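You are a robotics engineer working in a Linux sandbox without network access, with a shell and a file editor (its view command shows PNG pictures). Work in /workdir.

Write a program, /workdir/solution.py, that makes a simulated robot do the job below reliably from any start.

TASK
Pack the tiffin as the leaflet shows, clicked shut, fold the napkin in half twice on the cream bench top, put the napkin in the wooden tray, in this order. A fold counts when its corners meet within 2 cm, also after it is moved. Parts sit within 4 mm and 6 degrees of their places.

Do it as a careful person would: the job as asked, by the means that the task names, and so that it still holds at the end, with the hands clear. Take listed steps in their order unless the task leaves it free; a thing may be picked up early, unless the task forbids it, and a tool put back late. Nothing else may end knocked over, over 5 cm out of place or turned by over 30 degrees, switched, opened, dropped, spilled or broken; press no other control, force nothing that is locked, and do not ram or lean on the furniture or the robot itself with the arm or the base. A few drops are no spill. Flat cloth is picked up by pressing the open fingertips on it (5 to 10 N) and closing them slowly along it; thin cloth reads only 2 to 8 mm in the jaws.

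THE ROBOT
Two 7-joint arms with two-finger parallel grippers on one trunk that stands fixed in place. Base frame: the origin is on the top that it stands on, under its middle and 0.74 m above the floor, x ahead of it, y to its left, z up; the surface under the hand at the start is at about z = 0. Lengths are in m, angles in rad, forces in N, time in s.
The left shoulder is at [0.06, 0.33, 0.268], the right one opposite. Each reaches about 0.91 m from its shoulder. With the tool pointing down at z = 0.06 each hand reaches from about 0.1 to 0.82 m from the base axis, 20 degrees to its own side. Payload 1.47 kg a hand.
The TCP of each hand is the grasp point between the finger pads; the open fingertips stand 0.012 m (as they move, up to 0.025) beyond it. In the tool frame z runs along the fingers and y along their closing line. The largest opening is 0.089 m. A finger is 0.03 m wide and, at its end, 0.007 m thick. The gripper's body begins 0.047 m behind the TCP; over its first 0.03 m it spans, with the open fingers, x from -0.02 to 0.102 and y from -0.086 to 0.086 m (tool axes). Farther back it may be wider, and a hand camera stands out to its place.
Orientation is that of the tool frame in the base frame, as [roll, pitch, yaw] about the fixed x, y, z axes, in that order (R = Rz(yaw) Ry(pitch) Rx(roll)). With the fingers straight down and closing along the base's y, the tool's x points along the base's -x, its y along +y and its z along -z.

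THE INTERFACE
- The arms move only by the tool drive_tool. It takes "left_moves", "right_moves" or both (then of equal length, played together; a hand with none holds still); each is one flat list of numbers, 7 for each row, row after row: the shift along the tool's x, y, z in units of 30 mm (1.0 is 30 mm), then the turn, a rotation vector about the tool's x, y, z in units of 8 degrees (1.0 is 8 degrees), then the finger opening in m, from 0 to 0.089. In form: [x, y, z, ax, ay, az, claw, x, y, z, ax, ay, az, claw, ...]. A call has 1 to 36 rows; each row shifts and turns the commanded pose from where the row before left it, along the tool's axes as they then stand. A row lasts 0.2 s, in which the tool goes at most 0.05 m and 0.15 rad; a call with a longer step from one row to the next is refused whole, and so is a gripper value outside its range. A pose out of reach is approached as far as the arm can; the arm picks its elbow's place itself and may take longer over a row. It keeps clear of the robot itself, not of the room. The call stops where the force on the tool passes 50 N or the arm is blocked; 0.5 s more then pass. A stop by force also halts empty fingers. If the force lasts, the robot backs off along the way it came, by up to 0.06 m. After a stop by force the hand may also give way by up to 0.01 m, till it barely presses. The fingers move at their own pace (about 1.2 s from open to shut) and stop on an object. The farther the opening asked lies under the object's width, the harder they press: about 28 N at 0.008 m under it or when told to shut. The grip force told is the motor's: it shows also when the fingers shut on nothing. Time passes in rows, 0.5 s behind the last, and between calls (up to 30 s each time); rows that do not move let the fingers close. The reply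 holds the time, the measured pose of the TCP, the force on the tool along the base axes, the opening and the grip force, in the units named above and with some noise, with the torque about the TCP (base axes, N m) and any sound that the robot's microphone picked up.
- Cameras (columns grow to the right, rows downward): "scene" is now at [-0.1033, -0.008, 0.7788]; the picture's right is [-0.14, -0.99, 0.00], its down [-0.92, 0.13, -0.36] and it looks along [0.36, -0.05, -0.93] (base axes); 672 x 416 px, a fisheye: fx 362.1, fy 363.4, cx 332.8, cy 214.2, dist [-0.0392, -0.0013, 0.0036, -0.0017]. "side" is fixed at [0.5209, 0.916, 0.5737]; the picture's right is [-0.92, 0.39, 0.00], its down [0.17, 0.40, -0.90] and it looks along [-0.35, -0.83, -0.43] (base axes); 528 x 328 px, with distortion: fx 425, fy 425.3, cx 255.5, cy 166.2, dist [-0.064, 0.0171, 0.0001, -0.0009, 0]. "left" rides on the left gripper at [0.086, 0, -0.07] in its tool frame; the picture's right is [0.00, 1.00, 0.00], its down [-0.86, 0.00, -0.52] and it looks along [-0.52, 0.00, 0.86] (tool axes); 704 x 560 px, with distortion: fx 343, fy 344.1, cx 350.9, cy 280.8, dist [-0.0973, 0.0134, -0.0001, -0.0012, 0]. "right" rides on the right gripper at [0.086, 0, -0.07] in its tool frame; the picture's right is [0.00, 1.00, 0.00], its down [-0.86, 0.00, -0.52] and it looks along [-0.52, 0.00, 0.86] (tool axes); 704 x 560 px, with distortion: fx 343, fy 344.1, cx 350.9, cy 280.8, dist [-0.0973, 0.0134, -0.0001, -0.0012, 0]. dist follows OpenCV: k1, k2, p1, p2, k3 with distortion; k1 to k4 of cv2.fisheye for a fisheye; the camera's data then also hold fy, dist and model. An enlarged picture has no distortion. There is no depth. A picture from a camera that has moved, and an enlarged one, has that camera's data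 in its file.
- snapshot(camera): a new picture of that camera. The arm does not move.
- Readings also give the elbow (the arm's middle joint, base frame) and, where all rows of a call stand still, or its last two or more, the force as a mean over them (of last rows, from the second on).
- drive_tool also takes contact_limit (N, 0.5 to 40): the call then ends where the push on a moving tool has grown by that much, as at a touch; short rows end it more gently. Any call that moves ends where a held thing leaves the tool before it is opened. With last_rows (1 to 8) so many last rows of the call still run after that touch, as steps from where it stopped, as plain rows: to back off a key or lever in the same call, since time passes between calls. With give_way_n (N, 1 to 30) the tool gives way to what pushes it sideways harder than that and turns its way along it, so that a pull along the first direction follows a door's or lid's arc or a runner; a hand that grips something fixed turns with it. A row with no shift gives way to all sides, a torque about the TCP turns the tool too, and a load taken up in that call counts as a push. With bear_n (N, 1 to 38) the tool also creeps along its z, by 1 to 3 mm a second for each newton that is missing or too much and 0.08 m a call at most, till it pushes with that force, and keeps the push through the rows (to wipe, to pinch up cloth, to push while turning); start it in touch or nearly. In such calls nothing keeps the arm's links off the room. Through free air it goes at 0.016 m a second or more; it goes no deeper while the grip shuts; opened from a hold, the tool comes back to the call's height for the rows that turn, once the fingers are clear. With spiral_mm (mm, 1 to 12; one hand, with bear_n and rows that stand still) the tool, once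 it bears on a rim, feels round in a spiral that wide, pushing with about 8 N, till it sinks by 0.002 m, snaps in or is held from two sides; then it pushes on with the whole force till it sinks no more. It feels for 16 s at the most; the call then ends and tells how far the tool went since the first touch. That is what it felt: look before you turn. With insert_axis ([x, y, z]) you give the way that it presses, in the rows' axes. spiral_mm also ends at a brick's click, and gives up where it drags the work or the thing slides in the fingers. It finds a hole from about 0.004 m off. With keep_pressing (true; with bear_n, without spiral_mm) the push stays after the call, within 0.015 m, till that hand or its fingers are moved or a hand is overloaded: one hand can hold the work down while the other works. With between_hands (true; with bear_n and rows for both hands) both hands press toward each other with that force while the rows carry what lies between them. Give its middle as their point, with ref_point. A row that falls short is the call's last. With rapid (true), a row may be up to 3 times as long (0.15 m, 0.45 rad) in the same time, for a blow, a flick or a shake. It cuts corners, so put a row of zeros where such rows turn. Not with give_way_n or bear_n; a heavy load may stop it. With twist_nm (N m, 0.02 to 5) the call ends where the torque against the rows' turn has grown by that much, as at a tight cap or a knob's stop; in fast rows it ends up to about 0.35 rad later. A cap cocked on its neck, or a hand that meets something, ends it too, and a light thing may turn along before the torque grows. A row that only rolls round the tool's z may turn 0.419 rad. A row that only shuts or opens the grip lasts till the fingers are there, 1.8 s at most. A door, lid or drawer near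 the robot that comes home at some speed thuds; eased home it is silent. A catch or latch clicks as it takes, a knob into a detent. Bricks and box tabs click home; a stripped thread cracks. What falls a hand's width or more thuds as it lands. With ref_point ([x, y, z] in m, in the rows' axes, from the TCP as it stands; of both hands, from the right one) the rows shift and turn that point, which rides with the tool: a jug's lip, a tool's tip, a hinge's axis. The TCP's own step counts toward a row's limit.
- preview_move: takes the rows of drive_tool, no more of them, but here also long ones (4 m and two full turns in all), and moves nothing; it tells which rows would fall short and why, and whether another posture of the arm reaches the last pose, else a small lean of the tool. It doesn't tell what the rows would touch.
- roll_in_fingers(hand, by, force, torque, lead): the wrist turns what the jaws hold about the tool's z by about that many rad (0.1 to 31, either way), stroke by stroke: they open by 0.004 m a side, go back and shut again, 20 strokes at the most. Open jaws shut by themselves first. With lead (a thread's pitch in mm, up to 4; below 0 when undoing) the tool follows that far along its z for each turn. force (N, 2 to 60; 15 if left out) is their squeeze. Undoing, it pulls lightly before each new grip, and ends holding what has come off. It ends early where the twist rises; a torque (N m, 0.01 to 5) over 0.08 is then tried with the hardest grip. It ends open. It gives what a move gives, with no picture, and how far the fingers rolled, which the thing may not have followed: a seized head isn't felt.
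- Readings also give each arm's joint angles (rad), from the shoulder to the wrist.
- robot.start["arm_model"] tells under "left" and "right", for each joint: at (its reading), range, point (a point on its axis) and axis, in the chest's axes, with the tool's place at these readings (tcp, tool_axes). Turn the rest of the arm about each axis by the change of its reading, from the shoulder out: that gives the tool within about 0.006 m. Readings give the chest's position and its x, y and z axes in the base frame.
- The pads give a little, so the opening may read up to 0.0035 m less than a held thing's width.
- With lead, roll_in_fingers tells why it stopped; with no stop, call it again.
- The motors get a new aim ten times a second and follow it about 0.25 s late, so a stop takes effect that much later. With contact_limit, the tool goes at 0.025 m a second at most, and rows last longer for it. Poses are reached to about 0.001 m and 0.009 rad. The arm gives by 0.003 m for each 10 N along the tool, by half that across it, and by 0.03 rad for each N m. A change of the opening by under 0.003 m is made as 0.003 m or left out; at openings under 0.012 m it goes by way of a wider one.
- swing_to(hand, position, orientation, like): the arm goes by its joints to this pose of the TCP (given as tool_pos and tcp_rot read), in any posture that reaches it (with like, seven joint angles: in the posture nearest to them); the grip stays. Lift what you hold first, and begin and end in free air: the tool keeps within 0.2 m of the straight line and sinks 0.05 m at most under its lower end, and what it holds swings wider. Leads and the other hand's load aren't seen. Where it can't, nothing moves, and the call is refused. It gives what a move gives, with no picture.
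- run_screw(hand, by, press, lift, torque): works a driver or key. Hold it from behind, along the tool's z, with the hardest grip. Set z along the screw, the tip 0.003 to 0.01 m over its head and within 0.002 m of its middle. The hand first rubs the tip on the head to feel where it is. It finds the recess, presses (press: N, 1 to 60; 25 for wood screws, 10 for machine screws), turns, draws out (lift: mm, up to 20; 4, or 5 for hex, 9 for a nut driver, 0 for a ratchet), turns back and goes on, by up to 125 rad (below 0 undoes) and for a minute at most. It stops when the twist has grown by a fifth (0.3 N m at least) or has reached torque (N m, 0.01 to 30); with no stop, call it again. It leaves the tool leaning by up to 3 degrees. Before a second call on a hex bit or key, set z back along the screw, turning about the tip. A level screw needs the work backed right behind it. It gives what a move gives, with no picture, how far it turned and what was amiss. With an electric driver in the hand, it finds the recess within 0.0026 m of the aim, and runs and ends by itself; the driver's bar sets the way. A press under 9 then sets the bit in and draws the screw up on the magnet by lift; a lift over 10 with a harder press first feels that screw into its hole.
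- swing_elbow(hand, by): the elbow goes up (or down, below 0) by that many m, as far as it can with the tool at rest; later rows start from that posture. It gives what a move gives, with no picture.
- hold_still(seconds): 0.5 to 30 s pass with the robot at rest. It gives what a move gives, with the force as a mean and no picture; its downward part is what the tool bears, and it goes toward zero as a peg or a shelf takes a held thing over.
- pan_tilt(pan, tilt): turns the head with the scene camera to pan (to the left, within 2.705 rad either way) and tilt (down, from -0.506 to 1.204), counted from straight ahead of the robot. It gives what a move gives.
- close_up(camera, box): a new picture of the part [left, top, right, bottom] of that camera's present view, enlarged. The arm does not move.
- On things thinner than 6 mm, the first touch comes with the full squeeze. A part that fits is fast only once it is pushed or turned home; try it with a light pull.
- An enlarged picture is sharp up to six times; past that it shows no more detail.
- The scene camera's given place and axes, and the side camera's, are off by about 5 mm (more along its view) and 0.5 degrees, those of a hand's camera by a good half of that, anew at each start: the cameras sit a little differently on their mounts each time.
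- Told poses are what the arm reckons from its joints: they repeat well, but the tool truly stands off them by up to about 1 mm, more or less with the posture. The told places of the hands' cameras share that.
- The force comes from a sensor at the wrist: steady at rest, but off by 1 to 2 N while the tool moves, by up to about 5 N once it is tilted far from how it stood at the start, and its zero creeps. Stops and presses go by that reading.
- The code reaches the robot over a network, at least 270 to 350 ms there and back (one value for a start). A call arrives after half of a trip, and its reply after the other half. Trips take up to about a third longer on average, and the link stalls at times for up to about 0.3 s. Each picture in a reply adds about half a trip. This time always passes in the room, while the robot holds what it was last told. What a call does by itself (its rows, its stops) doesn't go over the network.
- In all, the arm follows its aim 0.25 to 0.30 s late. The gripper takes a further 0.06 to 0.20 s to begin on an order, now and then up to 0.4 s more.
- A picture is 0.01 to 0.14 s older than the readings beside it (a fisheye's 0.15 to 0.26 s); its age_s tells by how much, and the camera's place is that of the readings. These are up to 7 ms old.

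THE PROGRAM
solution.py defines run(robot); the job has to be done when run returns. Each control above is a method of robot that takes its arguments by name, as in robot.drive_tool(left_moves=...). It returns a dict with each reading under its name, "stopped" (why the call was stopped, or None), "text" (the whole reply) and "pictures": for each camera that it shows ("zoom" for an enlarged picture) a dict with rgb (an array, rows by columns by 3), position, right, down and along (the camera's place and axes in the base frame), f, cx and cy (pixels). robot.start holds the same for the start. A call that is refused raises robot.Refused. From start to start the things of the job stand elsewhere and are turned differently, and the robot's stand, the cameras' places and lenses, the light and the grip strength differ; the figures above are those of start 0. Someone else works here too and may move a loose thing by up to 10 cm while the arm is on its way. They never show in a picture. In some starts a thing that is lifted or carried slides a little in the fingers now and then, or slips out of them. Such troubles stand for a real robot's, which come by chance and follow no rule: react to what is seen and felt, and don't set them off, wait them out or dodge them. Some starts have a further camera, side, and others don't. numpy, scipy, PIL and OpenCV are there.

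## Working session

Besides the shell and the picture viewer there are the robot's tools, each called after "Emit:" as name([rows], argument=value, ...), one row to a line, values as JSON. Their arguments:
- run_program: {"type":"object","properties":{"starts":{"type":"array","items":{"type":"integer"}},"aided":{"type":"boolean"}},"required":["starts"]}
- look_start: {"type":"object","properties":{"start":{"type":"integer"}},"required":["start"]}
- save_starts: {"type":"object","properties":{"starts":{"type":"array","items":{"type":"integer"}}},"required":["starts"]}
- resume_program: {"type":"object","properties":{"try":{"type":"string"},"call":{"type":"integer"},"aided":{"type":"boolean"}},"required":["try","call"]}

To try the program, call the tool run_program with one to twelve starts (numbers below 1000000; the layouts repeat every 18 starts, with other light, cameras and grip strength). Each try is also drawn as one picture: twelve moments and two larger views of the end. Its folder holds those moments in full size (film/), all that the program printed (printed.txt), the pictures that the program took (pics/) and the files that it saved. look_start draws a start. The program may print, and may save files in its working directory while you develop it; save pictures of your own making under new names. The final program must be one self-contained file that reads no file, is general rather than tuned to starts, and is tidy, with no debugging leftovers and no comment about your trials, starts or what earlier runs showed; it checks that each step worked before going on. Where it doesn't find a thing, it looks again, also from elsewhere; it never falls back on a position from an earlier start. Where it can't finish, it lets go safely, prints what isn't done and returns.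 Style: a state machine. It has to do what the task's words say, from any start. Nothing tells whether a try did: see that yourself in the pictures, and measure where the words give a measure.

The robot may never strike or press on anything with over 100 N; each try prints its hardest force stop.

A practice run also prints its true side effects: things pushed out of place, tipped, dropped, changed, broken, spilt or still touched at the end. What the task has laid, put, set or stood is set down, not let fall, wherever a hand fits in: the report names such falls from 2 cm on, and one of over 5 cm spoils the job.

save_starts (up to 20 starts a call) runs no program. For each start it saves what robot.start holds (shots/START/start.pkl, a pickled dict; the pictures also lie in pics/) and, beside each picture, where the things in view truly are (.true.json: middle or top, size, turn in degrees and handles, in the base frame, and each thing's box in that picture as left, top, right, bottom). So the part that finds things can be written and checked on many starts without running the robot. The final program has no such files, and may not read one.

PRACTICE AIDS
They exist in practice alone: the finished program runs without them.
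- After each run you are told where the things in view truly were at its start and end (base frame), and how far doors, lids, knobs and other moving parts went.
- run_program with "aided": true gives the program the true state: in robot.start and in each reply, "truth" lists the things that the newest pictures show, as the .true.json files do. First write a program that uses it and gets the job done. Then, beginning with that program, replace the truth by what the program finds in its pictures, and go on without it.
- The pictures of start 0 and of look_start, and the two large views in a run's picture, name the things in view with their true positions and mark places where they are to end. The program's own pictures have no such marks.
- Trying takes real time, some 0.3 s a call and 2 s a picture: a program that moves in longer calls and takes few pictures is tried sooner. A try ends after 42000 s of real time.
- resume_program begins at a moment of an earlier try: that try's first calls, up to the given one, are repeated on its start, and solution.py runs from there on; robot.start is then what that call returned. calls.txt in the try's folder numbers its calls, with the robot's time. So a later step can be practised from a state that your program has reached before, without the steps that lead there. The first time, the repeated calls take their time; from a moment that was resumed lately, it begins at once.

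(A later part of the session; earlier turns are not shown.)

```bash
cd /workdir && cat src/20_see.py src/45_gingham.py
```

```text
# ------------------------------------------------------------------ seeing

class View:
    """A picture, its camera, and the parts of the robot that may be in the way."""

    def __init__(self, picture, carrier, mount, cover, load):
        self.picture, self.rgb = picture, np.asarray(picture['rgb'], np.uint8)
        axes = np.array([picture[key] for key in ('right', 'down', 'along')]).T
        self.carrier, self.told = carrier, inverse(carrier) @ pose(picture['position'], axes)
        self.remount(mount)
        self.cover, self.load = cover[norm(cover[:, :3] - self.eye) > cover[:, 3] + 0.012], load
        self.tones = cv2.GaussianBlur(np.log(self.rgb.astype(np.float32) + 20), (0, 0), 0.9)
        self.grain = 0.003 + 3 * np.median(norm(self.tones[1:, :] - self.tones[:-1, :]))
        self.edges = edge_field(self.tones, self.grain)

    def remount(self, mount):
        """Shifts and turns the camera on its carrier."""
        self.camera = self.carrier @ nudged(self.told, mount)
        self.eye = place_of(self.camera)

    def project(self, points):
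        lens, local = self.picture, (points - self.eye) @ self.camera[:3, :3]
        x, y, depth = local[..., 0], local[..., 1], np.maximum(local[..., 2], 1e-3)
        if lens.get('model') == 'fisheye':
            away = np.hypot(x, y) + 1e-12
            angle = np.arctan2(away, depth)
            gain = angle * np.polyval([*lens['dist'][::-1], 1], angle ** 2) / away
            x, y = x * gain, y * gain
        else:
            k1, k2, p1, p2, k3 = lens.get('dist', np.zeros(5))
            x, y = np.clip(x / depth, -9, 9), np.clip(y / depth, -9, 9)
            square = x * x + y * y
            gain = np.polyval([k3, k2, k1, 1], np.minimum(square, 3))
            x, y = (x * gain + 2 * p1 * x * y + p2 * (square + 2 * x * x),
                    y * gain + 2 * p2 * x * y + p1 * (square + 2 * y * y))
        return np.stack([lens['cx'] + lens['f'] * x, lens['cy'] + lens.get('fy', lens['f']) * y], -1)

    def scale(self, point):
        """Pixels for a metre at this point."""
        return self.picture['f'] / max((point - self.eye) @ self.camera[:3, 2], 0.03)

    def inside(self, pixels):
        return ((pixels > 3) & (pixels < np.array(self.rgb.shape[1::-1]) - 4)).all(-1)

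    def sees(self, points, held=False):
        balls = self.cover if held else np.vstack([self.cover, self.load])
        rays, centres = points - self.eye, balls[:, :3] - self.eye
        lengths = norm(rays)[:, None]
        along = rays @ centres.T / lengths
        nearest = np.clip(along, 0, lengths)
        aside = norm(centres) ** 2 - 2 * nearest * along + nearest ** 2
        return (aside > (balls[:, 3] + 0.002) ** 2).all(1) & self.inside(self.project(points))

    def colours(self, points):
        return sample(self.rgb, self.project(points)).astype(float)

    def flattened(self, grid):
        """The picture redrawn on a grid of points, and where it really shows them."""
        coarse = grid[::4, ::4]
        seen = self.sees(coarse.reshape(-1, 3)).reshape(coarse.shape[:2]).astype(np.uint8)
        seen = cv2.resize(cv2.erode(seen, None), grid.shape[1::-1], interpolation=cv2.INTER_NEAREST)
        return self.colours(grid).astype(np.float32), seen > 0


def nudged(frame, change):
    return shift(place_of(frame) + change[:3]) @ spin(change[3:]) @ turn_of(frame)


def sample(image, pixels):
    flat = np.asarray(pixels, np.float32).reshape(-1, 2)
    padded = np.resize(flat, (len(flat) // 1024 + 1, 1024, 2))
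    values = cv2.remap(image, padded, None, cv2.INTER_LINEAR, borderMode=cv2.BORDER_REPLICATE)
    return values.reshape(-1, *image.shape[2:])[:len(flat)].reshape(*pixels.shape[:-1], *image.shape[2:])


def edge_field(tones, grain):
    """Cosine and sine of twice each pixel's edge direction, fading where the edge is within the grain."""
    dx, dy = (cv2.Sobel(tones, cv2.CV_32F, *order) / 8 for order in ((1, 0), (0, 1)))
    xx, yy, xy = (dx * dx).sum(2), (dy * dy).sum(2), (dx * dy).sum(2)
    return np.dstack([xx - yy, 2 * xy]) / (xx + yy + np.float32(grain) ** 2)[..., None]


def level_grid(low, high, height, pitch):
    x, y = np.meshgrid(np.arange(low[0], high[0], pitch), np.arange(low[1], high[1], pitch))
    return np.dstack([x, y, np.full_like(x, height)])


def peaks(scores, count, spacing):
    """Row and column of the highest local maxima."""
    scores = scores.astype(np.float32)
    rows, columns = np.nonzero(scores == cv2.dilate(scores, np.ones((2 * spacing + 1,) * 2, np.uint8)))
    return [(rows[i], columns[i]) for i in np.argsort(-scores[rows, columns])[:count]]


def find_circles(view, low, high, height, radii, count):
    """Likely middles of level, concentric circles."""
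    pitch = 0.00125
    grid = level_grid(low, high, height, pitch)
    image, seen = view.flattened(grid)
    field = edge_field(cv2.GaussianBlur(np.log(image + 20), (0, 0), 1.0), view.grain) * seen[..., None]
    reach = int(max(radii) / pitch) + 3
    y, x = np.mgrid[-reach:reach + 1, -reach:reach + 1] * pitch
    band = sum(np.exp(-0.5 * ((np.hypot(x, y) - radius) / pitch) ** 2) for radius in radii)
    twice = 2 * np.arctan2(y, x)
    scores = sum(cv2.filter2D(field[..., i], -1, band * wave(twice) / band.sum(), borderType=cv2.BORDER_CONSTANT)
                 for i, wave in enumerate((np.cos, np.sin)))
    return [grid[peak] for peak in peaks(scores, count, 6)]


def find_pattern(values, grid, pattern, reach, yaws, count=1):
    """Poses on the grid at which the values look most like pattern(x, y), with their scores."""
    pitch = grid[0, 1, 0] - grid[0, 0, 0]
    y, x = np.mgrid[-int(reach / pitch):int(reach / pitch) + 1, -int(reach / pitch):int(reach / pitch) + 1] * pitch
    scores = []
    for yaw in yaws:
        kernel = pattern(x * np.cos(yaw) + y * np.sin(yaw), y * np.cos(yaw) - x * np.sin(yaw)).astype(np.float32)
        kernel /= np.where(kernel > 0, kernel[kernel > 0].sum(), 1e-9 - kernel[kernel < 0].sum())
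        scores.append(cv2.filter2D(values.astype(np.float32), -1, kernel, borderType=cv2.BORDER_CONSTANT))
    best, which = np.max(scores, 0), np.argmax(scores, 0)
    return [(best[peak], upright(grid[peak], yaws[which[peak]])) for peak in peaks(best, count, 5)]


# Outlines are rows of a point, the line's direction there and a weight. A shape
# is a function that gives the outline as seen from an eye, in the thing's own frame.

def lines(points, directions, weights=1.0):
    points = np.asarray(points, float)
    return np.c_[points, unit(np.broadcast_to(directions, points.shape)), np.broadcast_to(weights, len(points))]


def circle(radius, centre, weight=1.0):
    count = int(np.clip(radius / 0.0007, 10, 64))
    outward = towards(np.arange(count) * 2 * np.pi / count)
    return lines(centre + radius * outward, np.cross(Z, outward), weight)


def polygon(corners, count, weight=1.0):
    corners, shares = np.array(corners, float), (np.arange(count)[:, None] + 0.5) / count
    return np.vstack([lines(a + shares * (b - a), b - a, weight) for a, b in zip(corners, np.roll(corners, -1, 0))])


def rectangle(centre, half_x, half_y, count, weight=1.0):
    return polygon(centre + np.array([[1, 1, 0], [-1, 1, 0], [-1, -1, 0], [1, -1, 0]]) * [half_x, half_y, 0],
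                   count, weight)


def rod(eye, path, radius):
    along = unit(np.gradient(path, axis=0))
    aside = unit(np.cross(along, eye - path))
    return np.vstack([lines(path + side * radius * aside, along) for side in (1, -1)])


def block(eye, centre, half):
    """The outer contour of a box."""
    faces, found = eye - centre, []
    for a, one, two in product(range(3), (1, -1), (1, -1)):
        b, c = (a + 1) % 3, (a + 2) % 3
        count = max(3, int(half[a] / 0.003))
        points = np.zeros((count, 3))
        points[:, a], points[:, b], points[:, c] = (np.arange(count) + 0.5) / count * 2 - 1, one, two
        if (one * faces[b] > half[b]) != (two * faces[c] > half[c]):
            found.append(lines(centre + points * half, np.eye(3)[a]))
    return np.vstack(found)


def can(eye, radius, foot, height, near_top=1.0):
    """An upright cylinder: its top edge, the near half of its bottom edge, and its flanks."""
    top, bottom = circle(radius, foot + height * Z), circle(radius, foot, 0.6)
    near = ((top[:, :2] - foot[:2]) * (eye[:2] - top[:, :2])).sum(1) > 0
    top[near, 6] = near_top
    away = norm(eye[:2] - foot[:2])
    spread = np.arccos(min(1.0, radius / (away + 1e-9)))
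    heights = np.arange(0.004, height - 0.002, 0.005)[:, None] * Z
    flanks = [lines(foot + radius * towards(heading(eye - foot) + side * spread) + heights, Z,
                    np.clip(away / radius - 1.3, 0, 1)) for side in (1, -1)]
    return np.vstack([top, bottom[near], *flanks])


def unscreened(eye, outline, radius, foot, height):
    """The outline without what an upright cylinder hides."""
    start, ray = outline[:, :3] - foot, eye - outline[:, :3]
    limit = (height - start[:, 2]) / np.where(ray[:, 2] > 1e-6, ray[:, 2], 1e-6)
    share = np.clip(-(start[:, :2] * ray[:, :2]).sum(1) / (norm(ray[:, :2]) ** 2 + 1e-12), 0, np.maximum(limit, 0))
    return outline[(limit < 0) | (norm(start[:, :2] + share[:, None] * ray[:, :2]) > radius)]


@dataclass
class Sighting:
    """A shape at a pose; spread tells how far each of its shifts and turns may be off."""
    shape: object
    pose: np.ndarray
    spread: tuple = (0.005, 0.005, 0.0005, 0.002, 0.002, 0.05)
    held: bool = False

    def outline(self, view):
        """Points in the base frame, the picture's directions across the lines there, and weights."""
        own = self.shape(apply(inverse(self.pose), view.eye))
        points, along = apply(self.pose, own[:, :3]), own[:, 3:6] @ self.pose[:3, :3].T
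        keep = view.sees(points, self.held) & (own[:, 6] > 0)
        points, along = points[keep], along[keep]
        across = unit(view.project(points + 1e-4 * along) - view.project(points))[:, ::-1] * [1, -1]
        return points, across, own[keep, 6], own[:, 6].sum()

    def scores(self, views, shifts, slack=0.0):
        """How well the outline lies on edges of the pictures, up to 1, for each shift."""
        total, count = np.zeros(len(shifts)), 1e-9
        for view in views:
            points, across, weights, whole = self.outline(view)
            if len(points):
                blur = slack * view.scale(points.mean(0))
                edges = cv2.GaussianBlur(view.edges, (0, 0), blur) if blur > 0.5 else view.edges
                twice = np.c_[across[:, 0] ** 2 - across[:, 1] ** 2, 2 * across[:, 0] * across[:, 1]]
                total += (sample(edges, view.project(points + shifts[:, None])) * twice).sum(2) @ weights
                count += weights.sum()
        return total / max(count, 0.3 * whole)

    def score(self, views):
        return self.scores(views, np.zeros((1, 3)))[0]

    def scan(self, views, reach, step=0.0012):
        """Shifts the sighting level, to where its outline fits best."""
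        shifts = level_grid((-reach, -reach), (reach + 1e-6, reach + 1e-6), 0, step).reshape(-1, 3)
        scores = self.scores(views, shifts, step / 2)
        self.pose = shift(shifts[scores.argmax()]) @ self.pose
        return scores.max()


def edges_near(view, pixels, across, reach):
    """For each pixel, how far across its line the likeliest edge lies, and how distinct that is."""
    step = max(0.5, reach / 10)
    offsets = np.arange(-reach - 2 * step, reach + 2.01 * step, step)
    profile = np.mean([sample(view.tones, (pixels + aside * across[:, ::-1] * [1, -1])[:, None]
                              + offsets[:, None] * across[:, None]) for aside in (-2, 0, 2)], axis=0)
    slope = norm(profile[:, 2:] - profile[:, :-2]) / (2 * step)
    before, at, after = slope[:, :-2], slope[:, 1:-1], slope[:, 2:]
    merit = np.minimum(at, 6 * view.grain) * np.exp(-(offsets[2:-2] / reach) ** 2) * (at >= before) * (at > after)
    best = np.arange(len(pixels)), merit.argmax(1)
    fine = 0.5 * (before[best] - after[best]) / (before[best] - 2 * at[best] + after[best] - 1e-9)
    return (offsets[2:-2][best[1]] + step * np.clip(fine, -1, 1),
            np.clip(at[best] / view.grain - 0.4, 0, 1) * (merit[best] > 0))


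def fit(views, sightings, reach=0.003, mount=None):
    """Moves the sightings onto the edges of the pictures. Given a mount, that is fitted too and returned."""
    spreads = np.concatenate([sighting.spread for sighting in sightings] + [[0.003] * 3 + [0.005] * 3])
    moved = np.zeros(len(spreads))
    for share in (1, 1, 0.6, 0.6, 0.35, 0.35, 0.2, 0.2, 0.2):
        normal, right = np.diag(spreads ** -2.0), -moved / spreads ** 2
        for view, (i, sighting) in product(views, enumerate(sightings)):
            points, across, weights, _ = sighting.outline(view)
            if len(points) < 4:
                continue
            pixels, scale = view.project(points), view.scale(points.mean(0))
            window = max(2.0, share * reach * scale)
            misses, clarity = edges_near(view, pixels, across, window)
            weights = weights * clarity / (1 + (2.5 * misses / window) ** 2) / (0.5 + 0.0005 * scale) ** 2
            pull = np.array([((view.project(points + 1e-5 * axis) - pixels) * across).sum(1) / 1e-5
                             for axis in (X, Y, Z)]).T
            jacobian = np.zeros((len(points), len(spreads)))
            jacobian[:, 6 * i:6 * i + 6] = np.c_[pull, np.cross(points - sighting.pose[:3, 3], pull)]
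            if mount is not None:
                axes = view.carrier[:3, :3]
                jacobian[:, -6:] = -np.c_[pull @ axes, np.cross(points - view.eye, pull) @ axes]
            normal += jacobian.T * weights @ jacobian
            right += jacobian.T @ (weights * misses)
        step = np.linalg.solve(normal, right)
        moved += step
        for sighting, change in zip(sightings, step.reshape(-1, 6)):
            sighting.pose = nudged(sighting.pose, change)
        if mount is not None:
            mount = mount + step[-6:]
            for view in views:
                view.remount(mount)
    return mount


LEAFLET_HALF, LEAFLET_TOP, LEAFLET_LEAN = 0.21, 0.266, 36 * DEG
TRAY_HALF, TRAY_WALL, TRAY_TOP, TRAY_FLOOR = 0.113, 0.008, 0.022, 0.005
BOARD_HALF, BOARD_TOP = np.array([0.17, 0.125]), 0.009

# ------------------------------------------------------- seeing the napkin

SIDE = 0.30
PERIOD, STRIPE = 0.0311, 0.0105
FIRST_STRIPE = {'red': 0.0, 'white': 0.0202}
HEMS = list(product(FIRST_STRIPE, repeat=2))


def disc(size):
    return cv2.getStructuringElement(cv2.MORPH_ELLIPSE, (size, size))


def stripes_in(image, white):
    """1 on narrow bands that are redder than what lies around them, else 0, whatever the shade."""
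    red, green, blue = np.moveaxis(np.log(cv2.GaussianBlur(image, (0, 0), 0.7) / white + 0.08), -1, 0)
    redness = np.maximum(red - green - np.maximum(green - blue, 0), -0.05).astype(np.float32)
    ground = cv2.morphologyEx(cv2.GaussianBlur(redness, (0, 0), 1.5), cv2.MORPH_OPEN, disc(19))
    return np.clip((redness - cv2.blur(np.minimum(ground, 0.06), (9, 9)) - 0.045) / 0.06, 0, 1)


def on_stripe(distance, hem):
    return abs((distance - FIRST_STRIPE[hem] + PERIOD / 2) % PERIOD - PERIOD / 2) < STRIPE / 2


def corner_pattern(x, y, hems, size=0.062, margin=0.034, outside=0.25):
    """The napkin's corner, lying in the quarter of positive x and y: stripes 1, white and bench below 0."""
    near = (x < size) & (y < size) & (x > -margin) & (y > -margin)
    cloth = np.where(on_stripe(x, hems[0]) | on_stripe(y, hems[1]), 1.0, -1.0)
    return near * np.where((x > 0) & (y > 0), cloth, -outside)


@dataclass
class Corner:
    """A corner of the napkin: its hems run along the pose's x and y; hems tells the colour of each."""
    pose: np.ndarray
    hems: tuple
    score: float

    def precedes(self, other):
        """Whether the other one can be the next corner along this one's y."""
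        return self.hems[0] == other.hems[1] and self.hems[1] != other.hems[0]


class Gingham:
    """The napkin's stripes as seen from above."""

    def __init__(self, view, centre, reach, height=0.002):
        self.grid = level_grid(centre - reach, centre + reach, height, 0.0015)
        image, seen = view.flattened(self.grid)
        self.values, self.seen = (stripes_in(image, view.white) * seen).astype(np.float32), seen.astype(np.float32)

    def at(self, points, image=None):
        image = self.values if image is None else image
        return sample(image, (points[..., :2] - self.grid[0, 0, :2]) / 0.0015)

    def mask(self):
        stripes = cv2.morphologyEx((self.values > 0.5).astype(np.uint8), cv2.MORPH_OPEN, np.ones((2, 2)))
        filled = cv2.morphologyEx(stripes, cv2.MORPH_CLOSE, disc(21))
        _, labels, stats, _ = cv2.connectedComponentsWithStats(filled)
        return labels == 1 + stats[1:, cv2.CC_STAT_AREA].argmax() if len(stats) > 1 else filled > 0

    def cloth(self):
        """The points that the napkin covers."""
        return self.grid[self.mask()]

    def rim(self, depth):
        """Points all round the napkin, so far inside its outline."""
        inner = cv2.distanceTransform(self.mask().astype(np.uint8), cv2.DIST_L2, 5) * 0.0015 > depth
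        pixels = np.vstack(cv2.findContours(inner.astype(np.uint8), cv2.RETR_EXTERNAL, cv2.CHAIN_APPROX_NONE)[0])
        return self.grid[pixels[::6, 0, 1], pixels[::6, 0, 0]] * [1, 1, 0]

    def slide(self, frame, own, weights, reach, swing):
        """The pose near this one at which the weighted points gather the most, and that sum."""
        shifts = level_grid((-reach, -reach), (reach * 1.01, reach * 1.01), 0, reach / 3).reshape(-1, 1, 3)
        frames = frame @ turn(Z, np.linspace(-swing, swing, 7))
        scores = self.at(apply(frames, own)[:, None] + shifts) @ weights
        turned, shifted = np.unravel_index(scores.argmax(), scores.shape)
        return shift(shifts[shifted, 0]) @ frames[turned], scores.max()

    def settle(self, frame, hems):
        """The corner that fits best near this pose. Its score is 1 for a flat corner on a bare top."""
        own = level_grid((-0.034, -0.034), (0.062, 0.062), 0, 0.0013).reshape(-1, 3)
        weights, seen = corner_pattern(own[:, 0], own[:, 1], hems), self.at(apply(frame, own), self.seen) > 0.5
        parts = [seen & part for part in (weights == 1, weights == -1, (own[:, :2] < -0.003).any(1))]
        weights = sum(factor * part / max(part.sum(), 600) for factor, part in zip((1, -1, -2), parts))
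        frame, score = self.slide(frame, own, weights, 0.003, 4 * DEG)
        return Corner(frame, hems, score)

    def face(self, frame, hems, origin=(0.001, 0.001), reach=0.014):
        """The top layer's corner near this pose, by a square of its stripes alone; scored by the least flat patch."""
        own = level_grid(origin, np.add(origin, 0.055), 0, 0.0013).reshape(-1, 3)
        signs = corner_pattern(own[:, 0], own[:, 1], hems, size=1)
        own = own - own.mean(0)
        frame = frame @ shift(np.add(origin, 0.0275))
        for reach, swing in ((reach, 12 * DEG), (0.004, 3 * DEG), (0.0015, 1 * DEG)):
            frame = self.slide(frame, own, signs - signs.mean(), reach, swing)[0]
        values, patches = self.at(apply(frame, own)), (own[:, :2] > 0) @ [1, 2]
        score = min(values[(patches == i) & (signs > 0)].mean() - values[(patches == i) & (signs < 0)].mean()
                    for i in range(4))
        return Corner(frame @ shift(-np.add(origin, 0.0275)), hems, score)

    def overhang(self, corner):
        """How far the lower layers stand out beyond the two hems of this corner."""
        x, y, _ = local(corner.pose, self.cloth())
        return np.array([-np.quantile(np.r_[one[abs(other - 0.02) < 0.03], 0.05], 0.005)
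                         for one, other in ((x, y), (y, x))])

    def search(self, kinds, yaws):
        found = [self.settle(frame, hems) for hems in kinds
                 for _, frame in find_pattern(self.values, self.grid, lambda x, y: corner_pattern(x, y, hems), 0.088,
                                              yaws, count=5)]
        return sorted(found, key=lambda corner: -corner.score)

    def corner_near(self, frame, kinds, reach):
        found = self.search(kinds, yaw_of(frame) + np.arange(-24, 25, 6) * DEG)
        return next((corner for corner in found if apart(corner.pose, frame) < 1.4 * reach), Corner(frame, kinds[0], 0))

    def corners(self):
        """The corners that lie flat and free, the clearest first."""
        kept = []
        for corner in self.search(HEMS, np.arange(0, 360, 6) * DEG):
            if all(apart(corner.pose, other.pose) > 0.05 for other in kept):
                kept.append(corner)
        return kept
```

```bash
cd /workdir && cat dev/x_common.py dev/x_resume.py dev/e_m2.py dev/e_fold.py dev/fake.py dev/off.py dev/build.sh dev/lastpics.sh dev/big.py; cat runs/055_start*/calls.txt | tail -30; ls runs/055* runs/056* runs/057*
```

```text
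import os
np.set_printoptions(precision=3, suppress=True, linewidth=200)
class Spy:
    def __init__(self, m, robot):
        self.t = {t['name']: t for t in robot.start.get('truth', [])}; self.m = m; call = m.call
        def spy(control, **kw):
            r = call(control, **kw)
            for t in r.get('truth', []): self.t[t['name']] = t
            if 'time_s' in r: self.time = r['time_s']
            self.text = r['text']
            return r
        m.call = spy
    def corners(self, cam='scene'):
        self.m.call('snapshot', camera=cam); return np.array(self.t['napkin']['own_corners'])
def spread(c): return norm(c[:, None] - c).max()
def mm(x): return np.round(np.array(x) * 1000).astype(int).tolist()
START = int(os.getcwd().split('start')[-1]) if 'start' in os.getcwd() else 0
def room_from_truth(room, t, packed=True):
    k = t['tiffin carrier']; C = upright([*k['centre'][:2], 0], k['yaw']*DEG) @ shift([-0.011, 0.022, 0])
    f = lambda x, y: tuple(apply(C, [x, y, 0])[:2])
    room.tubes['carrier'] = [(*f(0, 0), -1, 0.058, 0.008), (*f(0, -0.0785), -1, 0.023, 0.012), (*f(0.0744, 0), -1, 0.013, 0.037), (*f(0.0507, 0), -1, 0.007, 0.155), (*f(-0.0507, 0), -1, 0.007, 0.155)]
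    room.tubes['tiffin'] = [(*f(0, 0), -1, 0.06, 0.185), (*f(0, -0.0785), -1, 0.023, 0.045), (*f(0.0744, 0), -1, 0.015, 0.125)]
    k = t['napkin tray']; room.tray = upright([*k['top'][:2], 0], k['yaw']*DEG)
    k = t.get('yellow chopping board', {'centre': [0.3, 0.525], 'yaw': -90}); room.board = upright([*k['centre'][:2], 0], (k['yaw']+90)*DEG)
    k = t['leaflet']; room.leaflet = upright([*k['centre'][:2], 0], (k['yaw']+90)*DEG) @ shift([-0.0965, 0, 0])
    room.right = min(-0.44, room.tray[1, 3] - 0.18); room.front = t['cream bench top']['top'][0] + 0.38
    return C
def why(m, arm, goals, width, ignore=(), partner=NOBODY):
    goals = in_pieces([goals], 0.1, 0.6)[0]; out = []
    for swing in (0, 1, -1):
        joints = arm.seeds(goals[0][None], swing)
        for n, g in enumerate(goals):
            joints, ok = arm.solve(g[None], joints)
            if not ok[0]: out.append(f'ik@{n}/{len(goals)} {np.round(joints[0], 1)}'); break
            column, upper, fore, _, hand = arm.balls(joints[0], width); links = np.vstack([upper, fore])
            terms = dict(hand=m.room.gap(hand, ignore), links=m.room.gap(links) - 0.01, self=ball_gap(hand, np.vstack([column, upper, MAST])) - 0.012, mast=ball_gap(links, MAST) - 0.015, fore=ball_gap(fore, column) + 0.01, partner=ball_gap(np.vstack([links, hand]), partner) - 0.016)
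            k = min(terms, key=terms.get)
            if terms[k] < 0: out.append(f'{k}{mm(terms[k])}@{n}/{len(goals)}'); break
        else: return 'ok'
    return ','.join(out)
def setup(robot):
    m = Mover(robot); s = Spy(m, robot); e = Eyes(m); f = Folder(m, e)
    room_from_truth(m.room, s.t)
    def note(*a):
        c = s.corners() if a[0] in ('back', 'over', 'done', 'done2', 'hung', 'done3') else None
        if c is not None:
            c = apply(inverse(f.sheet), c)
            if a[0] in ('hung', 'done3'): c = c - c.mean(0)
        print(*a, *([] if c is None else [str(mm(c)).replace(' ', '')]), *([mm(spread(c))] if a[0] in ('done2', 'done3') else []), end='\n' if a[0] in ('done', 'done2', 'done3') else '; ')
        return c
    f.note = note
    return m, s, e, f
import pickle, traceback
RUN = int(os.getcwd().split('/')[-1][:3])
def resumed(robot):
    s0 = pickle.load(open(f'/workdir/shots/{START % 18}/start.pkl', 'rb'))
    st = dict(s0); st.update({k: v for k, v in robot.start.items() if k not in ('pictures', 'truth')})
    sys_t = {}
    import glob, json
    for f in glob.glob(f'/workdir/shots/{START % 18}/pics/*.true.json'):
        for t in json.load(open(f))['things']: sys_t[t['name']] = t
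    sys_t.update({t['name']: t for t in robot.start.get('truth', []) if t['name'] == 'napkin'})
    st['truth'] = list(sys_t.values()); robot.start = st
    m, s, e, f = setup(robot)
    for arm in m.arms: arm.opening = 0.0 if arm.width < 0.01 else arm.opening
    return m, s, e, f
def release(m, holds, widths, height, force=None, roll=0.0):
    m.drive({arm: [jaws(*hold, 0, height, roll)] for arm, hold in holds.items()}, step=0.01)
    opt = dict(bear_n=force) if force else {}
    m.rows({arm: [(jaws(*hold, w, height, roll), w) for w in widths] for arm, hold in holds.items()}, **opt)
    m.drive({arm: [jaws(*hold, arm.opening, 0.08, roll)] for arm, hold in holds.items()}, step=0.02)
def ramp(w): return [0, 0, 0] + list(np.arange(0.012, w, 0.006)) + [w, w, w]
def strip(s):
    K = s.corners(); hem = hem_between((K[1] + K[2]) / 2, (K[0] + K[3]) / 2)
    sign = np.sign(apply(inverse(hem), np.array(s.t['napkin']['centre']))[0])
    return hem, sign, norm((K[1] + K[2]) / 2 - (K[0] + K[3]) / 2) / 2
def show(tag, s, frame):
    c = apply(inverse(frame), s.corners()); print(tag, str(mm(c)).replace(' ', ''), mm(spread(c)), end='; ')
def over(m, s, f, inset, depth, push, power=1.3, only=None):
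    hem, sign, half = strip(s); w = depth + 0.016
    ends, sides = choices((1, -1) if only is None else (only,), (1, -1))
    mids = hem @ upright((sign * inset, 0), ends * np.pi / 2)      # x toward the lifted end
    R = half - depth; pins = mids @ shift((R, 0, 0))
    u = np.linspace(1, -1, 11)[1:]
    arc = [jaws(mids @ shift((R * a, 0, 0.008 + 0.108 * (1 - abs(a) ** power) ** (1 / power))), sides) for a in u]
    rel = [jaws(mids @ shift((-R - push, 0, z)), sides, 0.02, lag=-1) for z in (0.008, 0.1)]
    arm, best = f.take(arc + rel, pins, sides, w, 2 * DEG, 0, 'no room')
    mid, side = mids[best], sides[best]; print(arm.name, ends[best], side, end=' '); show('pinched', s, mid)
    m.go(arm, *[g[best] for g in arc[:5]], step=0.015); show('top', s, mid)
    f.eyes.look('scene'); f.eyes.close_up('scene', place_of(mid) + 0.04 * Z, 0.17)
    m.go(arm, *[g[best] for g in arc[5:]], step=0.012); show('over', s, mid)
    f.eyes.close_up('scene', apply(mid, (-0.08, 0, 0)), 0.13)
    m.rows({arm: [(jaws(mid @ shift((-R, 0, 0.008)), side, x, lag=-1), x) for x in (0.012, 0.02, 0.02, 0.02)]})
    if push: m.go(arm, rel[0][best], step=0.005)
    m.go(arm, rel[1][best]); show('done', s, mid)
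    f.look_down(apply(mid, (-0.075, 0, 0)), 0.13, 0.28)
def run(robot):
    try:
        m, s, e, f = resumed(robot); f.note = lambda *a: print(*a, end='; ')
        over(m, s, f, *VARIANTS[RUN])
    except Exception: print(traceback.format_exc()[-400:])
VARIANTS = {55: (0.062, 0.026, 0), 56: (0.04, 0.024, 0.025), 57: (0.062, 0.026, 0.025)}
import traceback
def run(robot):
  global FOLD
  if START >= 18: FOLD = [(0.17 - x, z) for x, z in FOLD]
  m, s, e, f = setup(robot)
  f.middle = np.array(s.t['napkin']['centre']) * [1, 1, 0]
  for n in range(3):
    try:
        g, cs = f.inspect(); K = np.array(s.t['napkin']['own_corners'])
        print(round(s.time), [(round(float(k.score), 2), int(norm(K - place_of(k.pose)).argmin()), mm(norm(K - place_of(k.pose)).min())) for k in cs], end=' ')
        pairs = [(a, b) for a, b in product(cs, repeat=2) if a.precedes(b) and abs(apart(a.pose, b.pose) - 0.29) < 0.025 and abs(wrap(heading(place_of(b.pose) - place_of(a.pose)))) < 1.5]
        if n and pairs:
            f.first_fold(pairs[0]); return
        f.spread(g, cs, () if n else ['tiffin']); print()
    except Exception as x:
        print('EXC', [l.split('line ')[1] for l in traceback.format_exc().splitlines() if 'solution.py' in l][1:4], str(x)[:150])
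        return
# kinematic stand-in for the robot: python3 fake.py START [RUN] runs ../solution.py's run() without physics
import sys, pickle, glob, json, os, time, numpy as np
from scipy.spatial.transform import Rotation
S = int(sys.argv[1]); os.makedirs(f'/tmp/fk/{int(sys.argv[2]) if len(sys.argv) > 2 else 0:03d}_start{S}', exist_ok=True)
os.chdir(f'/tmp/fk/{int(sys.argv[2]) if len(sys.argv) > 2 else 0:03d}_start{S}')
G = {}; exec(compile(open('/workdir/solution.py').read(), 'solution.py', 'exec'), G)
class Fake:
    class Refused(Exception): pass
    def __init__(self, edits={}):
        self.start = pickle.load(open(f'/workdir/shots/{S % 18}/start.pkl', 'rb')); self.pics = self.start['pictures']; t = {}
        for f in glob.glob(f'/workdir/shots/{S % 18}/pics/*.true.json'):
            for k in json.load(open(f))['things']: t[k['name']] = k
        for n, d in edits.items(): t[n].update(d)
        self.start['truth'] = self.truth = list(t.values()); self.arms = {n: G['Arm'](n, self.start) for n in ('left', 'right')}; self.t = 0; self.n = 0
    def reply(self, stopped=None, pics={}):
        r = dict(stopped=stopped, text='', pictures=pics, time_s=self.t, truth=self.truth); self.n += 1
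        for n, a in self.arms.items():
            r.update({n + '_tool_pos': a.aim[:3, 3].tolist(), n + '_tcp_rot': Rotation.from_matrix(a.aim[:3, :3]).as_euler('xyz').tolist(), n + '_joint angles': a.joints.tolist(), n + '_force': [0, 0, 0], n + '_grip_width': max(a.opening, 0.002)})
        return r
    def drive_tool(self, **k):
        for n, a in self.arms.items():
            for row in np.reshape(k.get(n + '_moves', []), (-1, 7)):
                if np.linalg.norm(row[:3]) * 0.03 > 0.05 or np.linalg.norm(row[3:6]) * 8 * np.pi / 180 > 0.15 or not 0 <= row[6] <= 0.089: raise self.Refused(f'row {row}')
                a.aim = a.aim @ G['shift'](row[:3] * 0.03) @ G['spin'](row[3:6] * 8 * np.pi / 180); a.opening = row[6]
                j, ok = a.solve(a.aim[None], a.joints[None]); a.joints = j[0]; self.t += 0.2
                if not ok[0]: print('[fake: IK miss]', n, end=' ')
        return self.reply('force on the tool changed' if 'contact_limit' in k else None)
    def swing_to(self, hand, position, orientation, like):
        a = self.arms[hand]; a.aim = G['pose'](position, Rotation.from_euler('xyz', orientation).as_matrix()); a.joints = np.array(like); self.t += 3
        return self.reply()
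    def snapshot(self, camera): return self.reply(pics={camera: self.pics[camera]})
    def close_up(self, camera, box): return self.reply(pics={'zoom': self.pics[camera]})
    def __getattr__(self, name): return lambda **k: self.reply()
rb = Fake(eval(sys.argv[3]) if len(sys.argv) > 3 else {}); t0 = time.time(); G['run'](rb); print(f'\n[fake: {rb.n} calls, {rb.t:.0f} s robot, {time.time() - t0:.0f} s cpu]')
from t10 import *
import lib; lib.mm=mm
class Rb: pass
def world(s):
    t=truth0(s); t.setdefault('yellow chopping board',{'centre':[0.35,t['cream bench top']['top'][1]+0.35],'yaw':-90})
    rb=Rb(); rb.start=start(s); m=Mover(rb); C=room_from_truth(m.room,t); return m,t,C
def terms(m,arm,j,w,partner,ignore=()):
    column, upper, fore, kn, hand = arm.balls(j, w); links=joined(upper,fore); wide=joined(kn,hand)
    d=dict(hand=m.room.gap(hand,ignore),links=m.room.gap(links)-0.01,own=ball_gap(wide,joined(column,upper))-0.02,mast=ball_gap(wide,MAST)-0.012,lmast=ball_gap(links,MAST)-0.015,fore=ball_gap(fore,column)+0.01,other=ball_gap(joined(column,links,wide),partner)-m.aloof)
    k=min(d,key=d.get); return d[k],k
def limits(m,arm,way,w,ignore=()):
    P=m.resting_body(m.other(arm)); out=[]
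    for g in way:
        best=(-9,'IK')
        for sw in (0,1,-1):
            j,ok=arm.solve(g[None],arm.seeds(g[None],sw))
            if ok[0]: best=max(best,terms(m,arm,j[0],w,P,ignore))
        out.append('IK' if best[1]=='IK' else f'{best[1]}{mm(best[0])}')
    return ' '.join(out)
#!/bin/bash
cd /workdir; cat src/*.py > dev/lib.py; cat dev/lib.py "$@" > solution.py; python3 -m py_compile solution.py
#!/bin/bash
# lastpics.sh cols size n(last per run) runs...
cd /workdir; c=$1; z=$2; n=$3; shift 3
python3 dev/mont.py v/a.png $c $z $(for r in "$@"; do ls runs/${r}*/pics/*{zoom,right}.png 2>/dev/null | sort | tail -$n; done)
python3 -c "
import cv2,numpy as np
i=cv2.imread('v/a.png'); cv2.imwrite('v/a.png',(255*(i/255.)**0.7).astype(np.uint8))"
# montage of the wide hand-camera zooms of a run, redrawn from above: big.py run starts...
import sys; sys.path.insert(0,'/workdir/dev')
from tools import *
run=sys.argv[1]; cols=int(sys.argv[2]); rows=[]
for s in sys.argv[3:]:
    t=truth(int(s)%18); by=t['cream bench top']['top'][1]; bx=t['cream bench top']['top'][0]-0.332; ims=[]
    for f in sorted(glob.glob(f'/workdir/runs/{run}_start{s}/pics/*zoom.png')):
        c=load(f)
        if c['rgb'].shape[0]/c['f']*c['position'][2]>0.33:
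            im=top(c,0.04+bx,0.56+bx,by-0.38,by+0.1,res=0.002); cv2.putText(im,s+':'+f.split('/')[-1][:3],(3,14),0,0.5,(0,255,0),1); ims.append(im)
    rows+=ims
grid(rows,cols)
37 139.5 s drive_tool
38 143.3 s drive_tool
39 144.7 s drive_tool
40 148.2 s swing_to
41 150.0 s swing_to
42 150.3 s close_up
43 150.9 s snapshot
44 151.5 s snapshot
45 155.7 s swing_to
46 157.4 s drive_tool
47 160.3 s swing_to
48 162.4 s swing_to
49 165.3 s drive_tool
50 170.3 s drive_tool
51 171.7 s drive_tool
52 172.1 s snapshot
53 175.9 s drive_tool
54 176.2 s snapshot
55 176.7 s snapshot
56 177.2 s close_up
57 181.5 s drive_tool
58 181.8 s snapshot
59 182.4 s close_up
60 184.2 s drive_tool
61 185.8 s drive_tool
62 186.1 s snapshot
63 188.4 s swing_to
64 190.5 s swing_to
65 192.6 s swing_to
66 192.9 s close_up
runs/055_start1:
calls.txt
film
film.png
pics
printed.txt
solution.py

runs/056_start1:
calls.txt
film
film.png
pics
printed.txt
solution.py

runs/057_start19:
calls.txt
film
film.png
pics
printed.txt
solution.py
```

View /workdir/start0/pics/000_scene.png

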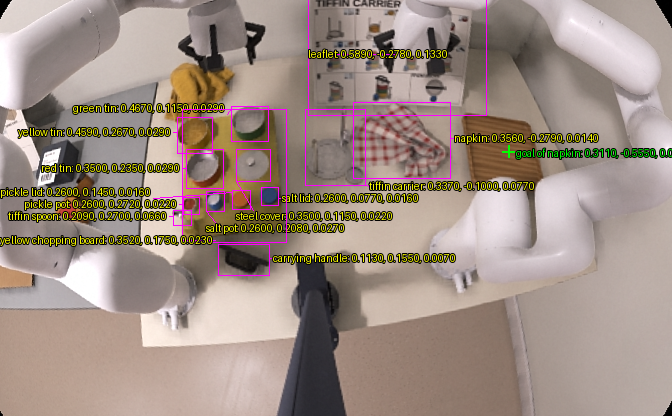

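View /workdir/runs/055_start1/film.png

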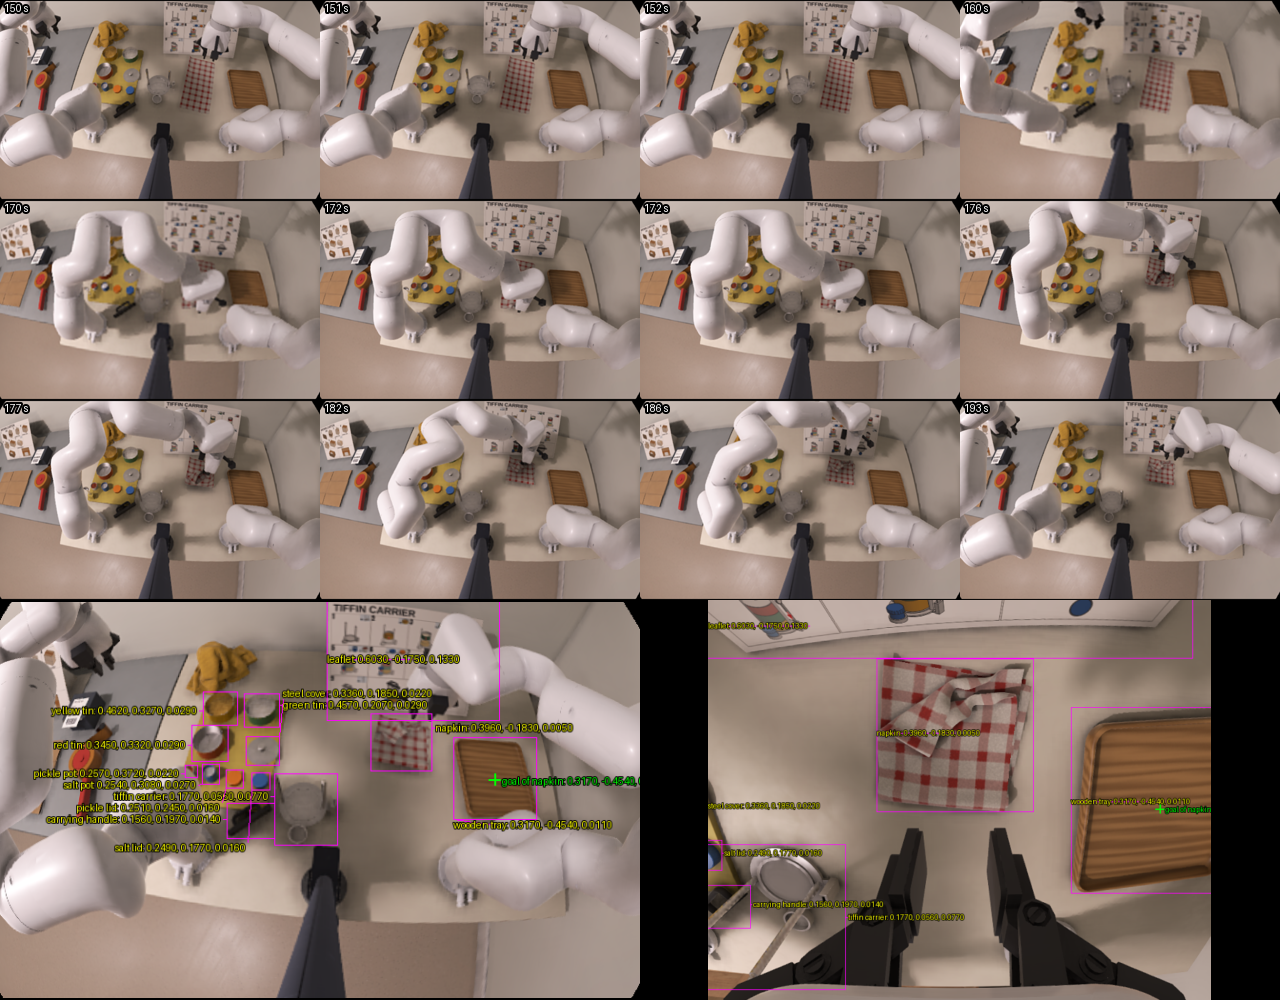

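```bash
cd /workdir && cat runs/055_start1/printed.txt; ls runs/055_start1/pics | grep png | tr '\n' ' '
```

```text
w [0.0028]; left -1 1 pinched [[-152,60,1],[140,37,27],[142,43,35],[-146,66,1]] 296; top [[-152,60,1],[-4,42,132],[-7,52,135],[-146,66,1]] 199; over [[-152,60,1],[-112,31,26],[-114,41,39],[-146,66,1]] 57; done [[-152,60,1],[-132,45,26],[-160,53,13],[-147,66,1]] 36; 062_scene.png 063_scene.png 073_scene.png 075_scene.png 076_scene.png 077_zoom.png 079_scene.png 080_zoom.png 083_scene.png 087_zoom.png # Notes (dev)
```

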